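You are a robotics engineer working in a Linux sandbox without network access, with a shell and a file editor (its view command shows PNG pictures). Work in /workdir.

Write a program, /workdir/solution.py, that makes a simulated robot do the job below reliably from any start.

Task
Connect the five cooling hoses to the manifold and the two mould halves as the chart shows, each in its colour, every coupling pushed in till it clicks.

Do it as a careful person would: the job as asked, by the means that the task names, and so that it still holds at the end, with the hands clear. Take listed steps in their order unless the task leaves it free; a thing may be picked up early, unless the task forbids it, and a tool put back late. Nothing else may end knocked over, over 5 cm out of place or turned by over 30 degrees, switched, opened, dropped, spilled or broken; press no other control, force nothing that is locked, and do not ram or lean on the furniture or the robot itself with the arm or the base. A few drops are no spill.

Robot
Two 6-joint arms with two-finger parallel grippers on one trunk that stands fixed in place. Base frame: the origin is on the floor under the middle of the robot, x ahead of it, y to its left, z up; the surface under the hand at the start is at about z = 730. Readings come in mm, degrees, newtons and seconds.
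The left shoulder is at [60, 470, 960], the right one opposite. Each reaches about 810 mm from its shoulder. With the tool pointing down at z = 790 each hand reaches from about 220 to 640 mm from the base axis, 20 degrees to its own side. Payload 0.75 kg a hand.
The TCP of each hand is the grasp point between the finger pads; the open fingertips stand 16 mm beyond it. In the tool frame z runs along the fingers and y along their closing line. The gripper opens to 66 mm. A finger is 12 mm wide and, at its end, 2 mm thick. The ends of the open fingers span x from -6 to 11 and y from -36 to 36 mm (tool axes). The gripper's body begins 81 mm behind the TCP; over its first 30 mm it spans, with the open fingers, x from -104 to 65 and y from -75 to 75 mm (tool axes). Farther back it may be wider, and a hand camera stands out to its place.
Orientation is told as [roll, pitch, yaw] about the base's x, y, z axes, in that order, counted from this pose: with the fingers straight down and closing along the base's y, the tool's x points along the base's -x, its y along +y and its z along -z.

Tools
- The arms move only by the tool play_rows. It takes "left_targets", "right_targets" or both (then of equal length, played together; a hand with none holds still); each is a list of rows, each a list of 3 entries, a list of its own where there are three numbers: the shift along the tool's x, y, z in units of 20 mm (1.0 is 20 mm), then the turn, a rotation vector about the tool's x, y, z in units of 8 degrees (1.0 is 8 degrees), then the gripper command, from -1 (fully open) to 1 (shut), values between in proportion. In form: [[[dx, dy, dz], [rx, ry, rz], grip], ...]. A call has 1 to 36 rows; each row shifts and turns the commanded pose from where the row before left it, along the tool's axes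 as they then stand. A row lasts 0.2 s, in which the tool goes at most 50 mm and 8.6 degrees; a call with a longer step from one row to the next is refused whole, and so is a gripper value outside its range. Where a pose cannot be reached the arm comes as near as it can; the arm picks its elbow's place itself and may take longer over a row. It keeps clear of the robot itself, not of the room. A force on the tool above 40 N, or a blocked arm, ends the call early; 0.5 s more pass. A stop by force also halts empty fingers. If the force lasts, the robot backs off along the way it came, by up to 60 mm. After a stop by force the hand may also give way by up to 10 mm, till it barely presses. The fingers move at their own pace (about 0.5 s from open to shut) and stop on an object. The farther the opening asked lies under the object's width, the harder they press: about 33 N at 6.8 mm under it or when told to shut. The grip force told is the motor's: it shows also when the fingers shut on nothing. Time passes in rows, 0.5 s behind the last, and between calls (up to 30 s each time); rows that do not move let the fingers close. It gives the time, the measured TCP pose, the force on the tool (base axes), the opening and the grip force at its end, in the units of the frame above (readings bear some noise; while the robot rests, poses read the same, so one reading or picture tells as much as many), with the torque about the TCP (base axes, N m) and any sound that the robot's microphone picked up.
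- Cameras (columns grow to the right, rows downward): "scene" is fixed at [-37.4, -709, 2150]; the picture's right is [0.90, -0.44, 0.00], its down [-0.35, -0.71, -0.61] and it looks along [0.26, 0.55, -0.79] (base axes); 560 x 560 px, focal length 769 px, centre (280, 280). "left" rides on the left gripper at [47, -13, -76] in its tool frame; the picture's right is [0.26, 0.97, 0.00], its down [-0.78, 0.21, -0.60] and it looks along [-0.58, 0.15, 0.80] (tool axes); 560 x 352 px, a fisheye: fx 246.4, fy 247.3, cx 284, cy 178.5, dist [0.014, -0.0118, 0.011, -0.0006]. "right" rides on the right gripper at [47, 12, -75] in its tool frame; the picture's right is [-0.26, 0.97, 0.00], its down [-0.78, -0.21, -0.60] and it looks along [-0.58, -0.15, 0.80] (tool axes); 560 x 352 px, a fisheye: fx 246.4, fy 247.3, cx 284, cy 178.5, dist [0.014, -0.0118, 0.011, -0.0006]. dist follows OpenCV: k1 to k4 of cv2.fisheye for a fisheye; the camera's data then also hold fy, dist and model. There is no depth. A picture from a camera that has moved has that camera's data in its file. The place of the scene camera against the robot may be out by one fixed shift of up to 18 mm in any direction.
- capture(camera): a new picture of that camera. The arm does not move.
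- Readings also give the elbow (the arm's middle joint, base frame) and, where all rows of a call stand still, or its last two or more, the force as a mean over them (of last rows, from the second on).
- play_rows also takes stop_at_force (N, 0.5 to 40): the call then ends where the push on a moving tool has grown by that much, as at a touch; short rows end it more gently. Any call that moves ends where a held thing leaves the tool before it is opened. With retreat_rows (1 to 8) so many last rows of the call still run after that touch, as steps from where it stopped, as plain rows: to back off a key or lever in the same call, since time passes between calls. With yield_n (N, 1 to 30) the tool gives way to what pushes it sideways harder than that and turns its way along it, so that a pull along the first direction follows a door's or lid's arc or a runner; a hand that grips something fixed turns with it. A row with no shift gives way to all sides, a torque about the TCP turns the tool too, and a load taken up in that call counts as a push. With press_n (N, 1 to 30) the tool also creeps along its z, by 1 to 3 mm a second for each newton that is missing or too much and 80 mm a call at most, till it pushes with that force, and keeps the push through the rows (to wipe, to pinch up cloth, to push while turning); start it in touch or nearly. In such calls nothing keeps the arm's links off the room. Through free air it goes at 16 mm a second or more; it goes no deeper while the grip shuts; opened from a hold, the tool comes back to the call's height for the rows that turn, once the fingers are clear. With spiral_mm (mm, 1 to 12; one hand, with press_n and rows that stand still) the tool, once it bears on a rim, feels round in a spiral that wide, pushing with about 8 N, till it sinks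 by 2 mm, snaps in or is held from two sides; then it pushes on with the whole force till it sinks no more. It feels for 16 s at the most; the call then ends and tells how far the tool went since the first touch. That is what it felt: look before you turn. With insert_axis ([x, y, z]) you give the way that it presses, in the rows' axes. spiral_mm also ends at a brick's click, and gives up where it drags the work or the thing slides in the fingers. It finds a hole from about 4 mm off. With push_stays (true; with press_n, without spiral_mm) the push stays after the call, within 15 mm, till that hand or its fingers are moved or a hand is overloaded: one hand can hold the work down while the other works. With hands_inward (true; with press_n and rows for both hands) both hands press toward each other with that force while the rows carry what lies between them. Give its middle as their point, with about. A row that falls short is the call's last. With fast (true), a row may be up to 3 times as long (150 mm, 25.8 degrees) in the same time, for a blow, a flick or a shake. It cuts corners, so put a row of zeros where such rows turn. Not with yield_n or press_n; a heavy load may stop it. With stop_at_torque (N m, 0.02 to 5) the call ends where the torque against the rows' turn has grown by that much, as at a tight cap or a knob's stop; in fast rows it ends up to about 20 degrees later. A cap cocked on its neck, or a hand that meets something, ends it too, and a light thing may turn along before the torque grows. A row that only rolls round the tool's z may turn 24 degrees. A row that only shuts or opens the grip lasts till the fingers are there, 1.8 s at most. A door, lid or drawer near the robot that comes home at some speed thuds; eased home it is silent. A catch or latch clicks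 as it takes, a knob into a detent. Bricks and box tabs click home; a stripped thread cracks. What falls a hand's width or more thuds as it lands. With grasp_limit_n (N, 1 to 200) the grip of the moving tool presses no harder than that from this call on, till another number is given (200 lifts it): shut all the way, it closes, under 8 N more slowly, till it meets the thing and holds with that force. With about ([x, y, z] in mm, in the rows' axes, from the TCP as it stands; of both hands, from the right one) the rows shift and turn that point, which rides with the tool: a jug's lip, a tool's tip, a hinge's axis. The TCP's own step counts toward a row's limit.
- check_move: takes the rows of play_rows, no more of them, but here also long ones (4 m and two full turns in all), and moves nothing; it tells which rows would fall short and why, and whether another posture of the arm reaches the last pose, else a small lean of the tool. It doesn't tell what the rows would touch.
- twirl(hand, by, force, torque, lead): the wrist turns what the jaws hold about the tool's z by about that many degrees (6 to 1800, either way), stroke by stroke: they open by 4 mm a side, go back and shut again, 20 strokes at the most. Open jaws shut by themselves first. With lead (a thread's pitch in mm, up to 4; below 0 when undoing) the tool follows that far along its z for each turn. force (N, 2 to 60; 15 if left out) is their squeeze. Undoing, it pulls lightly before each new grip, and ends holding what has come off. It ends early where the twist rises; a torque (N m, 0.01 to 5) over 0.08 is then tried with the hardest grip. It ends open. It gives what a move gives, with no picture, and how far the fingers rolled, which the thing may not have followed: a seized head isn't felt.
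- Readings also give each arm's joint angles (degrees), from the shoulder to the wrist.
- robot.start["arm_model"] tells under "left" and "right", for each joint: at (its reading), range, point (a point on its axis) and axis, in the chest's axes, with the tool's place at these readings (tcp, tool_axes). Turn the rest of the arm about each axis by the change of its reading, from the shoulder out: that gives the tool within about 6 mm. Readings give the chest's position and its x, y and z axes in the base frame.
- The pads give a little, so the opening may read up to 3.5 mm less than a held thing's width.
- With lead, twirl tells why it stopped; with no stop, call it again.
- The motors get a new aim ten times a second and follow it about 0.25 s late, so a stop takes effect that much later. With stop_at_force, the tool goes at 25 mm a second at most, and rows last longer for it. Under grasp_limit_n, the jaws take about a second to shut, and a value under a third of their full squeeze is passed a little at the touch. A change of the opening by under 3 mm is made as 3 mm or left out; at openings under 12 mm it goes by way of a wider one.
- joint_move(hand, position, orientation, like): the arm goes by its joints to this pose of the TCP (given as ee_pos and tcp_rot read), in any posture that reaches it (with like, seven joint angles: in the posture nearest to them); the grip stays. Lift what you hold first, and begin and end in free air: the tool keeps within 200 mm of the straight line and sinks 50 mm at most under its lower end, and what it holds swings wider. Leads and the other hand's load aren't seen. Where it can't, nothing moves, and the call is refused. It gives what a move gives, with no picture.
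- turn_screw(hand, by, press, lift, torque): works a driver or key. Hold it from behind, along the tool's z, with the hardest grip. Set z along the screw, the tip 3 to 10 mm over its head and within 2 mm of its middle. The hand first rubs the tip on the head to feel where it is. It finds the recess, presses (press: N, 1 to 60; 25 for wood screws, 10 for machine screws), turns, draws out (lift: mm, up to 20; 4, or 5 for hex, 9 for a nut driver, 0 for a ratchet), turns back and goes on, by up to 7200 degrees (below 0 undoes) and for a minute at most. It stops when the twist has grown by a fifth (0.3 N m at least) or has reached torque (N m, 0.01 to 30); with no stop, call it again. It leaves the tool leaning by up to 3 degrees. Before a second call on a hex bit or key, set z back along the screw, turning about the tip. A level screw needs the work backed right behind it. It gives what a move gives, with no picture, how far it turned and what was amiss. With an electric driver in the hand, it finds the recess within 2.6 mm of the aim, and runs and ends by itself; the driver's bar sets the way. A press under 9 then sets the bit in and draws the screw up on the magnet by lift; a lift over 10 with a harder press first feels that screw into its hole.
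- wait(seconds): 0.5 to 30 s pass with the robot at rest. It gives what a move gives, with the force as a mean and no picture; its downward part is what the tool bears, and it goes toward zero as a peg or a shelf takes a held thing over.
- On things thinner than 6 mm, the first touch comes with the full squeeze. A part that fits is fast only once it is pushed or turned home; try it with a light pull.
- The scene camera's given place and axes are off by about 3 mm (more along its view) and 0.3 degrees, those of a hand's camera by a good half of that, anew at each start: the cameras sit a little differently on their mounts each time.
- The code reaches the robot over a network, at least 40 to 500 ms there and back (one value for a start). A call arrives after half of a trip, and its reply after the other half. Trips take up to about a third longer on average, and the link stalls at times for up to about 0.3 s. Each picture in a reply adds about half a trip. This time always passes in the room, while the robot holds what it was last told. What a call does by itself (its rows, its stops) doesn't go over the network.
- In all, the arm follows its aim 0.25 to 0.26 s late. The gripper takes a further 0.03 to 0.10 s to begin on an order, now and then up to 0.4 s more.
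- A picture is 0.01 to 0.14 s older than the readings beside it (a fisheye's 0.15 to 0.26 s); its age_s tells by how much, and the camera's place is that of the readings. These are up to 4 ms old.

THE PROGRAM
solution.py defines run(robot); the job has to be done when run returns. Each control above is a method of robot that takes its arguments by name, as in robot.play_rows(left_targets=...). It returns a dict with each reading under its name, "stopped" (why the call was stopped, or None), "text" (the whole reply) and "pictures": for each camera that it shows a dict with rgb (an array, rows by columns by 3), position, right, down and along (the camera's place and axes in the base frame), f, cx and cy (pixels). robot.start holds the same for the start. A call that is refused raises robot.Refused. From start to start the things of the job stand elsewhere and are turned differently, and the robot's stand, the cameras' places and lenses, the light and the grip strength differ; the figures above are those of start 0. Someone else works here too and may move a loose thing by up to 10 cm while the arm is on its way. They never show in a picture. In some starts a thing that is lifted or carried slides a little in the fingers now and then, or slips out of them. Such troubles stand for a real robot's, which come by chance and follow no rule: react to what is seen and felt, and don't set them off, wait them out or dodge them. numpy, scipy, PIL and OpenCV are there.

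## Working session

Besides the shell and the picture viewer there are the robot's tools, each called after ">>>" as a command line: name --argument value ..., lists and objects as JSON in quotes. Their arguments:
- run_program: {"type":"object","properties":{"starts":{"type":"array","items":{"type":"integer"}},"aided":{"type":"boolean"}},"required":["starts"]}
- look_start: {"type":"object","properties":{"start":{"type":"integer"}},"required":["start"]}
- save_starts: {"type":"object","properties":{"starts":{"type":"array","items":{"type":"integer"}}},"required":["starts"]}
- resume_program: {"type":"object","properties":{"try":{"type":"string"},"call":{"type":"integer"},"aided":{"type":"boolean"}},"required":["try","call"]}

Start 0 reads:
clock: 0.0
left_ee_pos: [386.4, 325.3, 1046.0]
left_tcp_rot: [0.5, 1.1, -0.1]
left_contact_force: [0.7, -0.2, -1.0]
left_ft_torque: [-0.02, -0.01, -0.04]
left_gripper_width: 66.0
left_finger_force: 0.2
left_joint angles: [23.9, 0.4, 0.0, 92.2, 0.0, 88.6, 23.8]
left_elbow: [117.0, 445.0, 1259.9]
right_ee_pos: [351.0, 2.6, 968.2]
right_tcp_rot: [-1.3, 0.8, 0.5]
right_contact_force: [-0.4, -0.5, -0.8]
right_ft_torque: [0.01, -0.02, 0.02]
right_gripper_width: 66.0
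right_finger_force: 0.1
right_joint angles: [58.4, 49.0, 0.0, 30.2, 0.1, 102.3, 57.8]
right_elbow: [199.2, -244.0, 1112.0]
chest position: [-0.0, -0.0, 960.0]
chest axes: [[1.0, 0.0, 0.0], [0.0, 1.0, 0.0], [0.0, 0.0, 1.0]]
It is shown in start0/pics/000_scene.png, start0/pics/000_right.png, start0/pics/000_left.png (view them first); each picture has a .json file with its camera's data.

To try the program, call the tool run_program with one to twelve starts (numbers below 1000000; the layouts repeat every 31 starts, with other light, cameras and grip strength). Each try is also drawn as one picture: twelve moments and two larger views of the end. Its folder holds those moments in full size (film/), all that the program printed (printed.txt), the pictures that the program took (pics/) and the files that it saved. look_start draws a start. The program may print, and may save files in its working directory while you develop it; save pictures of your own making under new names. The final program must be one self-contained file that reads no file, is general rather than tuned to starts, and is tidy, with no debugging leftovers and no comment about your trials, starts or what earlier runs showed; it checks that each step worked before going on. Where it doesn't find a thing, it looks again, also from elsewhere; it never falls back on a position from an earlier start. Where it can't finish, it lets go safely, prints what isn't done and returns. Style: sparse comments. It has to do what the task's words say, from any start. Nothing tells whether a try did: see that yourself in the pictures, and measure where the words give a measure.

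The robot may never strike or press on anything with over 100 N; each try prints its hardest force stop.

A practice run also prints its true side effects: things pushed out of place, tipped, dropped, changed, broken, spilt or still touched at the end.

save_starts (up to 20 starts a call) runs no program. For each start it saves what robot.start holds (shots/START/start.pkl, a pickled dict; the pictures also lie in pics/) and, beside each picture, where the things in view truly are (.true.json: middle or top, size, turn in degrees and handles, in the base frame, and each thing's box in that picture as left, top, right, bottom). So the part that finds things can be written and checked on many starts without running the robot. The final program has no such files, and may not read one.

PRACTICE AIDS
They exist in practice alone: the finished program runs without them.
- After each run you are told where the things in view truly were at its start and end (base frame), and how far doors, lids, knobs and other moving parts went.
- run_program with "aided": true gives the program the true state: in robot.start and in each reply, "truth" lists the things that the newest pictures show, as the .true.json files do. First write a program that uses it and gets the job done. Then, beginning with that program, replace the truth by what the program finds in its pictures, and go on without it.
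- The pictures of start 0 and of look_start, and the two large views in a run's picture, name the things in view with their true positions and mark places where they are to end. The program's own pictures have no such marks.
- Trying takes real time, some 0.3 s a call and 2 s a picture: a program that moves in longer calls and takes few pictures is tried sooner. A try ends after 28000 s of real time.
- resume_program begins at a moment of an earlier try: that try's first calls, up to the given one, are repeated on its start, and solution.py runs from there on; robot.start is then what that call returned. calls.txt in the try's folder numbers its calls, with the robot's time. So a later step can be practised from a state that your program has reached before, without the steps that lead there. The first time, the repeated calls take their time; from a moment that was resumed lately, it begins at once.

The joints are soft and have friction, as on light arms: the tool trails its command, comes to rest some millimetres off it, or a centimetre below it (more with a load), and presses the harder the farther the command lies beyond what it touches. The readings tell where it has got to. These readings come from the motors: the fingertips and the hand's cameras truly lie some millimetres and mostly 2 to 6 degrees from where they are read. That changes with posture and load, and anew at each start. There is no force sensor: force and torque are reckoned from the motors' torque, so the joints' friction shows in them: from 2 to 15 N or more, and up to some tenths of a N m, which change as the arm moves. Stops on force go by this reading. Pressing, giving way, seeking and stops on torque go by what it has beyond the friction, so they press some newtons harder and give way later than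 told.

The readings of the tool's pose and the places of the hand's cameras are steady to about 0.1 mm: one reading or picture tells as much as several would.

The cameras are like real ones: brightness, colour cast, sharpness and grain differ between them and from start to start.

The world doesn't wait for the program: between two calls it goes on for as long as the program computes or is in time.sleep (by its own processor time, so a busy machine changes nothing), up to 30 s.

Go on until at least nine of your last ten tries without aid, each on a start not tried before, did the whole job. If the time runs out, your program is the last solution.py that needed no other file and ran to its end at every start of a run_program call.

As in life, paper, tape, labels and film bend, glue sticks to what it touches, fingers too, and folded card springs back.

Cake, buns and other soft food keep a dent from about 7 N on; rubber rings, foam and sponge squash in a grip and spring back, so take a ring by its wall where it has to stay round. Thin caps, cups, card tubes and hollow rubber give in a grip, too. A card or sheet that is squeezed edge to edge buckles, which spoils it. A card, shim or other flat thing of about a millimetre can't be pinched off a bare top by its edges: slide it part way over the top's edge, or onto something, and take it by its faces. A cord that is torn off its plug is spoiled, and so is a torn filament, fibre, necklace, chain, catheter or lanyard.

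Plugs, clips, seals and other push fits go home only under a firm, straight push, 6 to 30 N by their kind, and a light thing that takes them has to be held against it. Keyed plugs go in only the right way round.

```bash
cd /workdir; ls -laR . | head -50; cat start0/pics/*.json; nproc; free -g; python3 -V; pip list 2>/dev/null
```

```text
.:
total 16
drwxr-xr-x  4 agent agent 4096 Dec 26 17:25 .
drwxr-xr-x 22 root  root  4096 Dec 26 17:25 ..
drwxr-xr-x  2 agent agent 4096 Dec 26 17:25 pics
drwxr-xr-x  3 agent agent 4096 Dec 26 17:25 start0

./pics:
total 8
drwxr-xr-x 2 agent agent 4096 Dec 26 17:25 .
drwxr-xr-x 4 agent agent 4096 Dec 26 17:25 ..

./start0:
total 12
drwxr-xr-x 3 agent agent 4096 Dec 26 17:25 .
drwxr-xr-x 4 agent agent 4096 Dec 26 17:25 ..
drwxr-xr-x 2 agent agent 4096 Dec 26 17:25 pics

./start0/pics:
total 1116
drwxr-xr-x 2 agent agent   4096 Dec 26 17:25 .
drwxr-xr-x 3 agent agent   4096 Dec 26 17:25 ..
-rw-r--r-- 1 agent agent    267 Jan  1  1970 000_left.json
-rw-r--r-- 1 agent agent 305024 Jan  1  1970 000_left.png
-rw-r--r-- 1 agent agent    271 Jan  1  1970 000_right.json
-rw-r--r-- 1 agent agent 328454 Jan  1  1970 000_right.png
-rw-r--r-- 1 agent agent    197 Jan  1  1970 000_scene.json
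-rw-r--r-- 1 agent agent 480889 Jan  1  1970 000_scene.png
{"position": [340.0, 312.5, 1121.8], "right": [-0.2549, 0.9669, 0.0132], "down": [0.7886, 0.2, 0.5816], "along": [0.5596, 0.1586, -0.8134], "f": 246.4, "cx": 284.0, "cy": 178.5, "fy": 247.3, "dist": [0.014, -0.0118, 0.011, -0.0006], "model": "fisheye", "age_s": 0.22}{"position": [305.0, 16.4, 1044.2], "right": [0.2471, 0.9686, -0.0258], "down": [0.7867, -0.1849, 0.5891], "along": [0.5658, -0.1659, -0.8077], "f": 246.4, "cx": 284.0, "cy": 178.5, "fy": 247.3, "dist": [0.014, -0.0118, 0.011, -0.0006], "model": "fisheye", "age_s": 0.24}{"position": [-37.4, -709.0, 2150.0], "right": [0.8999, -0.4361, 0.0], "down": [-0.3465, -0.7149, -0.6074], "along": [0.2649, 0.5466, -0.7944], "f": 769.3, "cx": 280.0, "cy": 280.0, "age_s": 0.087}2
               total        used        free      shared  buff/cache   available
Mem:               3           0           3           0           0           3
Swap:              0           0           0
Python 3.13.15
```

View /workdir/start0/pics/000_scene.png

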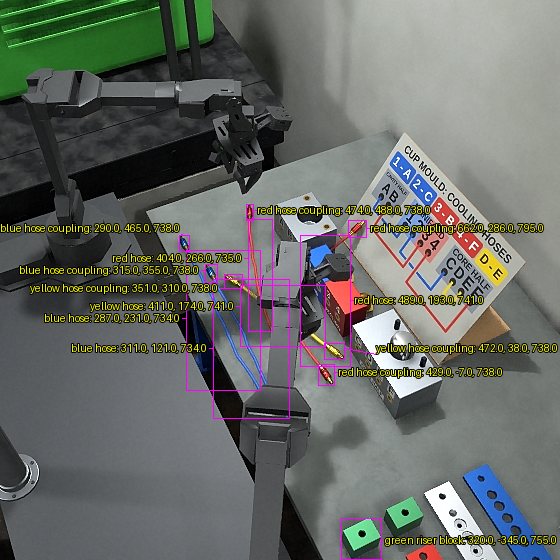

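View /workdir/start0/pics/000_right.png

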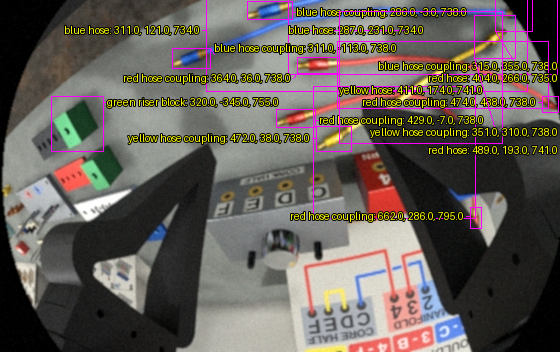

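View /workdir/start0/pics/000_left.png

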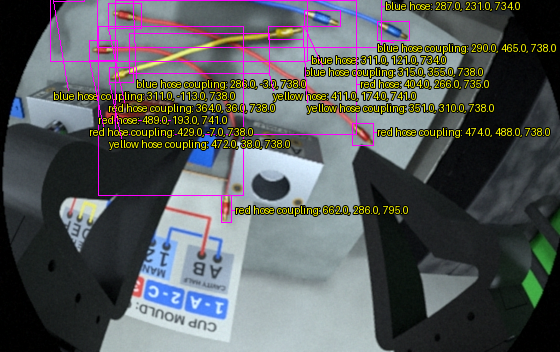

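>>> save_starts --starts '[0,1,2,3,4,5,6,7,8,9,10,11,12,13,14,15,16,17,18,19]'

```text
shots/0: start.pkl, pics/000_scene.true.json, pics/000_right.true.json, pics/000_left.true.json
shots/1: start.pkl, pics/000_scene.true.json, pics/000_right.true.json, pics/000_left.true.json
shots/2: start.pkl, pics/000_scene.true.json, pics/000_right.true.json, pics/000_left.true.json
shots/3: start.pkl, pics/000_scene.true.json, pics/000_right.true.json, pics/000_left.true.json
shots/4: start.pkl, pics/000_scene.true.json, pics/000_right.true.json, pics/000_left.true.json
shots/5: start.pkl, pics/000_scene.true.json, pics/000_right.true.json, pics/000_left.true.json
shots/6: start.pkl, pics/000_scene.true.json, pics/000_right.true.json, pics/000_left.true.json
shots/7: start.pkl, pics/000_scene.true.json, pics/000_right.true.json, pics/000_left.true.json
shots/8: start.pkl, pics/000_scene.true.json, pics/000_right.true.json, pics/000_left.true.json
shots/9: start.pkl, pics/000_scene.true.json, pics/000_right.true.json, pics/000_left.true.json
shots/10: start.pkl, pics/000_scene.true.json, pics/000_right.true.json, pics/000_left.true.json
shots/11: start.pkl, pics/000_scene.true.json, pics/000_right.true.json, pics/000_left.true.json
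shots/12: start.pkl, pics/000_scene.true.json, pics/000_right.true.json, pics/000_left.true.json
shots/13: start.pkl, pics/000_scene.true.json, pics/000_right.true.json, pics/000_left.true.json
shots/14: start.pkl, pics/000_scene.true.json, pics/000_right.true.json, pics/000_left.true.json
shots/15: start.pkl, pics/000_scene.true.json, pics/000_right.true.json, pics/000_left.true.json
shots/16: start.pkl, pics/000_scene.true.json, pics/000_right.true.json, pics/000_left.true.json
shots/17: start.pkl, pics/000_scene.true.json, pics/000_right.true.json, pics/000_left.true.json
shots/18: start.pkl, pics/000_scene.true.json, pics/000_right.true.json, pics/000_left.true.json
shots/19: start.pkl, pics/000_scene.true.json, pics/000_right.true.json, pics/000_left.true.json
```

```bash
cd /workdir; ls -R shots | head -40; python3 -c "
import numpy, scipy, cv2, PIL; print(numpy.__version__, scipy.__version__, cv2.__version__, PIL.__version__)"; python3 -c "import matplotlib" ; python3 -c "import torch"; python3 -c "import sklearn"; python3 -c "import skimage"; which gcc g++ cc; fc-list | head
```

```text
shots:
0
1
10
11
12
13
14
15
16
17
18
19
2
3
4
5
6
7
8
9

shots/0:
pics
start.pkl

shots/0/pics:
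000_left.json
000_left.png
000_left.true.json
000_right.json
000_right.png
000_right.true.json
000_scene.json
000_scene.png
000_scene.true.json

shots/1:
pics
start.pkl
2.3.5 1.16.1 4.12.0 12.3.0Traceback (most recent call last):
  File "<string>", line 1, in <module>
    import matplotlib
ModuleNotFoundError: No module named 'matplotlib'
Traceback (most recent call last):
  File "<string>", line 1, in <module>
    import torch
ModuleNotFoundError: No module named 'torch'
Traceback (most recent call last):
  File "<string>", line 1, in <module>
    import sklearn
ModuleNotFoundError: No module named 'sklearn'
Traceback (most recent call last):
  File "<string>", line 1, in <module>
    import skimage
ModuleNotFoundError: No module named 'skimage'
which: no gcc in (/usr/local/sbin:/usr/local/bin:/usr/sbin:/usr/bin:/sbin:/bin)
which: no g++ in (/usr/local/sbin:/usr/local/bin:/usr/sbin:/usr/bin:/sbin:/bin)
which: no cc in (/usr/local/sbin:/usr/local/bin:/usr/sbin:/usr/bin:/sbin:/bin)
bash: fc-list: command not found
```

>>> save_starts --starts '[20,21,22,23,24,25,26,27,28,29,30,31,32,33,34,35,36,37,38,39]'

```text
shots/20: start.pkl, pics/000_scene.true.json, pics/000_right.true.json, pics/000_left.true.json
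shots/21: start.pkl, pics/000_scene.true.json, pics/000_right.true.json, pics/000_left.true.json
shots/22: start.pkl, pics/000_scene.true.json, pics/000_right.true.json, pics/000_left.true.json
shots/23: start.pkl, pics/000_scene.true.json, pics/000_right.true.json, pics/000_left.true.json
shots/24: start.pkl, pics/000_scene.true.json, pics/000_right.true.json, pics/000_left.true.json
shots/25: start.pkl, pics/000_scene.true.json, pics/000_right.true.json, pics/000_left.true.json
shots/26: start.pkl, pics/000_scene.true.json, pics/000_right.true.json, pics/000_left.true.json
shots/27: start.pkl, pics/000_scene.true.json, pics/000_right.true.json, pics/000_left.true.json
shots/28: start.pkl, pics/000_scene.true.json, pics/000_right.true.json, pics/000_left.true.json
shots/29: start.pkl, pics/000_scene.true.json, pics/000_right.true.json, pics/000_left.true.json
shots/30: start.pkl, pics/000_scene.true.json, pics/000_right.true.json, pics/000_left.true.json
shots/31: start.pkl, pics/000_scene.true.json, pics/000_right.true.json, pics/000_left.true.json
shots/32: start.pkl, pics/000_scene.true.json, pics/000_right.true.json, pics/000_left.true.json
shots/33: start.pkl, pics/000_scene.true.json, pics/000_right.true.json, pics/000_left.true.json
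shots/34: start.pkl, pics/000_scene.true.json, pics/000_right.true.json, pics/000_left.true.json
shots/35: start.pkl, pics/000_scene.true.json, pics/000_right.true.json, pics/000_left.true.json
shots/36: start.pkl, pics/000_scene.true.json, pics/000_right.true.json, pics/000_left.true.json
shots/37: start.pkl, pics/000_scene.true.json, pics/000_right.true.json, pics/000_left.true.json
shots/38: start.pkl, pics/000_scene.true.json, pics/000_right.true.json, pics/000_left.true.json
shots/39: start.pkl, pics/000_scene.true.json, pics/000_right.true.json, pics/000_left.true.json
```

```bash
cd /workdir; python3 -c "
import pickle, json
s=pickle.load(open('shots/0/start.pkl','rb'))
for k,v in s.items():
    if k=='pictures':
        for c,p in v.items(): print(c,{a:(b if a!='rgb' else b.shape) for a,b in p.items()})
    else: print(k,':',v)
"; cat shots/0/pics/000_scene.true.json
```

```text
stopped : None
text : clock: 0.0
left_ee_pos: [386.4, 325.3, 1046.0]
left_tcp_rot: [0.5, 1.1, -0.1]
left_contact_force: [0.7, -0.2, -1.0]
left_ft_torque: [-0.02, -0.01, -0.04]
left_gripper_width: 66.0
left_finger_force: 0.2
left_joint angles: [23.9, 0.4, 0.0, 92.2, 0.0, 88.6, 23.8]
left_elbow: [117.0, 445.0, 1259.9]
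right_ee_pos: [351.0, 2.6, 968.2]
right_tcp_rot: [-1.3, 0.8, 0.5]
right_contact_force: [-0.4, -0.5, -0.8]
right_ft_torque: [0.01, -0.02, 0.02]
right_gripper_width: 66.0
right_finger_force: 0.1
right_joint angles: [58.4, 49.0, 0.0, 30.2, 0.1, 102.3, 57.8]
right_elbow: [199.2, -244.0, 1112.0]
chest position: [-0.0, -0.0, 960.0]
chest axes: [[1.0, 0.0, 0.0], [0.0, 1.0, 0.0], [0.0, 0.0, 1.0]]
clock : 0.0
left_ee_pos : [386.4, 325.3, 1046.0]
left_tcp_rot : [0.5, 1.1, -0.1]
left_contact_force : [0.7, -0.2, -1.0]
left_ft_torque : [-0.02, -0.01, -0.04]
left_gripper_width : 66.0
left_finger_force : 0.2
left_joint angles : [23.9, 0.4, 0.0, 92.2, 0.0, 88.6, 23.8]
left_elbow : [117.0, 445.0, 1259.9]
right_ee_pos : [351.0, 2.6, 968.2]
right_tcp_rot : [-1.3, 0.8, 0.5]
right_contact_force : [-0.4, -0.5, -0.8]
right_ft_torque : [0.01, -0.02, 0.02]
right_gripper_width : 66.0
right_finger_force : 0.1
right_joint angles : [58.4, 49.0, 0.0, 30.2, 0.1, 102.3, 57.8]
right_elbow : [199.2, -244.0, 1112.0]
chest position : [-0.0, -0.0, 960.0]
chest axes : [[1.0, 0.0, 0.0], [0.0, 1.0, 0.0], [0.0, 0.0, 1.0]]
scene {'position': array([ -37.4, -709. , 2150. ]), 'right': array([ 0.8999, -0.4361,  0.    ]), 'down': array([-0.3465, -0.7149, -0.6074]), 'along': array([ 0.2649,  0.5466, -0.7944]), 'f': 769.3, 'cx': 280.0, 'cy': 280.0, 'age_s': 0.087, 'rgb': (560, 560, 3)}
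right {'position': array([ 305. ,   16.4, 1044.2]), 'right': array([ 0.2471,  0.9686, -0.0258]), 'down': array([ 0.7867, -0.1849,  0.5891]), 'along': array([ 0.5658, -0.1659, -0.8077]), 'f': 246.4, 'cx': 284.0, 'cy': 178.5, 'fy': 247.3, 'dist': array([ 0.014 , -0.0118,  0.011 , -0.0006]), 'model': 'fisheye', 'age_s': 0.24, 'rgb': (352, 560, 3)}
left {'position': array([ 340. ,  312.5, 1121.8]), 'right': array([-0.2549,  0.9669,  0.0132]), 'down': array([0.7886, 0.2   , 0.5816]), 'along': array([ 0.5596,  0.1586, -0.8134]), 'f': 246.4, 'cx': 284.0, 'cy': 178.5, 'fy': 247.3, 'dist': array([ 0.014 , -0.0118,  0.011 , -0.0006]), 'model': 'fisheye', 'age_s': 0.22, 'rgb': (352, 560, 3)}
arm_model : {'left': {'at': [23.92, 0.44, 0.0, 92.21, 0.02, 88.64, 23.8], 'range': [[-175.0, 175.0], [-104.0, 70.0], [0.0, 0.0], [2.0, 178.0], [-175.0, 175.0], [-105.0, 126.0], [-175.0, 175.0]], 'point': [[60.0, 470.0, -48.0], [60.0, 470.0, 0.0], [60.0, 470.0, 0.0], [116.5, 444.9, 299.5], [299.2, 363.9, 290.3], [390.5, 323.4, 285.7], [388.3, 324.3, 181.0]], 'axis': [[0.0, 0.0, -1.0], [0.4054, 0.9141, 0.0], [0.0, 0.0, 0.0], [0.4054, 0.9141, 0.0], [-0.9132, 0.405, 0.0461], [0.4054, 0.9141, -0.0004], [0.0206, -0.0087, 0.9998]], 'slides': [False, False, False, False, False, False, False], 'tcp': [386.4, 325.2, 86.0], 'tool_axes': [[-0.9998, 0.0012, 0.0198], [0.0014, 1.0, 0.0087], [-0.0198, 0.0087, -0.9998]]}, 'right': {'at': [58.37, 49.03, 0.0, 30.15, 0.06, 102.35, 57.83], 'range': [[-175.0, 175.0], [-104.0, 70.0], [0.0, 0.0], [2.0, 178.0], [-175.0, 175.0], [-105.0, 126.0], [-175.0, 175.0]], 'point': [[60.0, -470.0, -48.1], [60.0, -470.0, 0.0], [60.0, -470.0, 0.0], [199.3, -243.9, 151.7], [302.3, -76.6, 189.3], [353.8, 7.0, 208.0], [352.2, 4.7, 103.3]], 'axis': [[0.0, 0.0, 1.0], [-0.8515, 0.5244, 0.0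], [0.0, 0.0, 0.0], [-0.8515, 0.5244, 0.0], [0.5151, 0.8364, 0.1877], [-0.8516, 0.5242, 0.001], [-0.0148, -0.0222, -0.9996]], 'slides': [False, False, False, False, False, False, False], 'tcp': [350.9, 2.6, 8.4], 'tool_axes': [[-0.9999, -0.0088, 0.0142], [-0.0091, 0.9997, -0.0221], [-0.014, -0.0222, -0.9997]]}}
{"time_s": 0.0, "things": [{"name": "blue hose", "centre": [287.0, 231.0, 734.0], "corners": [[286.0, 21.0, 738.0], [290.0, 441.0, 738.0], [290.0, 441.0, 738.0], [286.0, 21.0, 738.0]], "top_z": 738.0, "box": [186, 250, 260, 390]}, {"name": "blue hose coupling", "centre": [290.0, 465.0, 738.0], "size": [16.0, 16.0, 48.0], "yaw": 179.0, "tilt": 90, "foot_top_z": [728.0, 748.0], "box": [179, 235, 189, 251]}, {"name": "blue hose coupling", "centre": [286.0, -3.0, 738.0], "size": [16.0, 16.0, 48.0], "yaw": 0.0, "tilt": 90, "foot_top_z": [728.0, 748.0]}, {"name": "blue hose", "centre": [311.0, 121.0, 734.0], "corners": [[311.0, -89.0, 738.0], [315.0, 331.0, 738.0], [315.0, 331.0, 738.0], [311.0, -89.0, 738.0]], "top_z": 738.0, "box": [213, 279, 289, 418]}, {"name": "blue hose coupling", "centre": [315.0, 355.0, 738.0], "size": [16.0, 16.0, 48.0], "yaw": 180.0, "tilt": 90, "foot_top_z": [728.0, 748.0], "box": [205, 264, 217, 282]}, {"name": "blue hose coupling", "centre": [311.0, -113.0, 738.0], "size": [16.0, 16.0, 48.0], "yaw": 0.0, "tilt": 90, "foot_top_z": [728.0, 748.0]}, {"name": "red hose", "centre": [404.0, 266.0, 735.0], "corners": [[465.0, 466.0, 738.0], [465.0, 466.0, 738.0], [367.0, 60.0, 738.0], [367.0, 60.0, 738.0]], "top_z": 738.0, "box": [248, 219, 272, 331]}, {"name": "red hose coupling", "centre": [474.0, 488.0, 738.0], "size": [16.0, 16.0, 48.0], "yaw": 157.0, "tilt": 90, "foot_top_z": [728.0, 748.0], "box": [246, 204, 253, 220]}, {"name": "red hose coupling",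 "centre": [364.0, 36.0, 738.0], "size": [16.0, 16.0, 48.0], "yaw": -8.0, "tilt": 90, "foot_top_z": [728.0, 748.0]}, {"name": "red hose", "centre": [489.0, 193.0, 741.0], "corners": [[641.0, 283.0, 783.0], [574.0, 279.0, 748.0], [427.0, 17.0, 737.0], [427.0, 17.0, 737.0]], "top_z": 783.0, "box": [300, 235, 350, 366]}, {"name": "red hose coupling", "centre": [662.0, 286.0, 795.0], "size": [16.0, 16.0, 48.0], "yaw": 94.0, "tilt": 120, "foot_top_z": [775.0, 815.0], "box": [348, 220, 366, 237]}, {"name": "red hose coupling", "centre": [429.0, -7.0, 738.0], "size": [16.0, 16.0, 48.0], "yaw": 4.0, "tilt": 93, "foot_top_z": [727.0, 749.0], "box": [318, 364, 334, 385]}, {"name": "yellow hose", "centre": [411.0, 174.0, 741.0], "corners": [[463.0, 60.0, 738.0], [361.0, 288.0, 738.0], [361.0, 288.0, 738.0], [463.0, 60.0, 738.0]], "top_z": 744.0, "box": [240, 285, 325, 346]}, {"name": "yellow hose coupling", "centre": [351.0, 310.0, 738.0], "size": [16.0, 16.0, 48.0], "yaw": -155.0, "tilt": 90, "foot_top_z": [727.0, 749.0], "box": [224, 274, 242, 288]}, {"name": "yellow hose coupling", "centre": [472.0, 38.0, 738.0], "size": [16.0, 16.0, 48.0], "yaw": 23.0, "tilt": 90, "foot_top_z": [727.0, 749.0], "box": [324, 343, 344, 359]}, {"name": "green riser block", "centre": [320.0, -345.0, 755.0], "size": [40.0, 56.0, 50.0], "yaw": -90.0, "tilt": 0, "foot_top_z": [730.0, 780.0], "box": [341, 518, 381, 559]}]}
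```

```bash
cd /workdir; mkdir -p v; cat > mont.py <<'E'
import sys, cv2, numpy as np
def mont(ims, cols, out, labels=None):
    h=max(i.shape[0] for i in ims); w=max(i.shape[1] for i in ims)
    rows=(len(ims)+cols-1)//cols
    M=np.zeros((rows*h,cols*w,3),np.uint8)
    for k,i in enumerate(ims):
        i=i.copy()
        if labels: cv2.putText(i,str(labels[k]),(4,18),0,0.6,(255,0,255),2)
        M[(k//cols)*h:(k//cols)*h+i.shape[0],(k%cols)*w:(k%cols)*w+i.shape[1]]=i
    cv2.imwrite(out,M)
if __name__=='__main__':
    out=sys.argv[1]; cols=int(sys.argv[2]); sc=float(sys.argv[3])
    ims=[cv2.resize(cv2.imread(f),None,fx=sc,fy=sc,interpolation=cv2.INTER_CUBIC if sc>1 else cv2.INTER_AREA) for f in sys.argv[4:]]
    mont(ims,cols,out,[f.split('/')[-1][:-4] for f in sys.argv[4:]])
E
python3 -c "
import cv2,pickle
from mont import mont
for g in range(3):
    ims=[pickle.load(open(f'shots/{i}/start.pkl','rb'))['pictures']['scene']['rgb'][...,::-1] for i in range(g*12,g*12+12)]
    mont(ims,4,f'v/sc{g}.png',list(range(g*12,g*12+12)))
im=pickle.load(open(f'shots/0/start.pkl','rb'))['pictures']['scene']['rgb'][...,::-1]
cv2.imwrite('v/a.png',cv2.resize(im[110:450,170:550],None,fx=3.5,fy=3.5,interpolation=cv2.INTER_CUBIC))
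"
```

```text
(no output)
```

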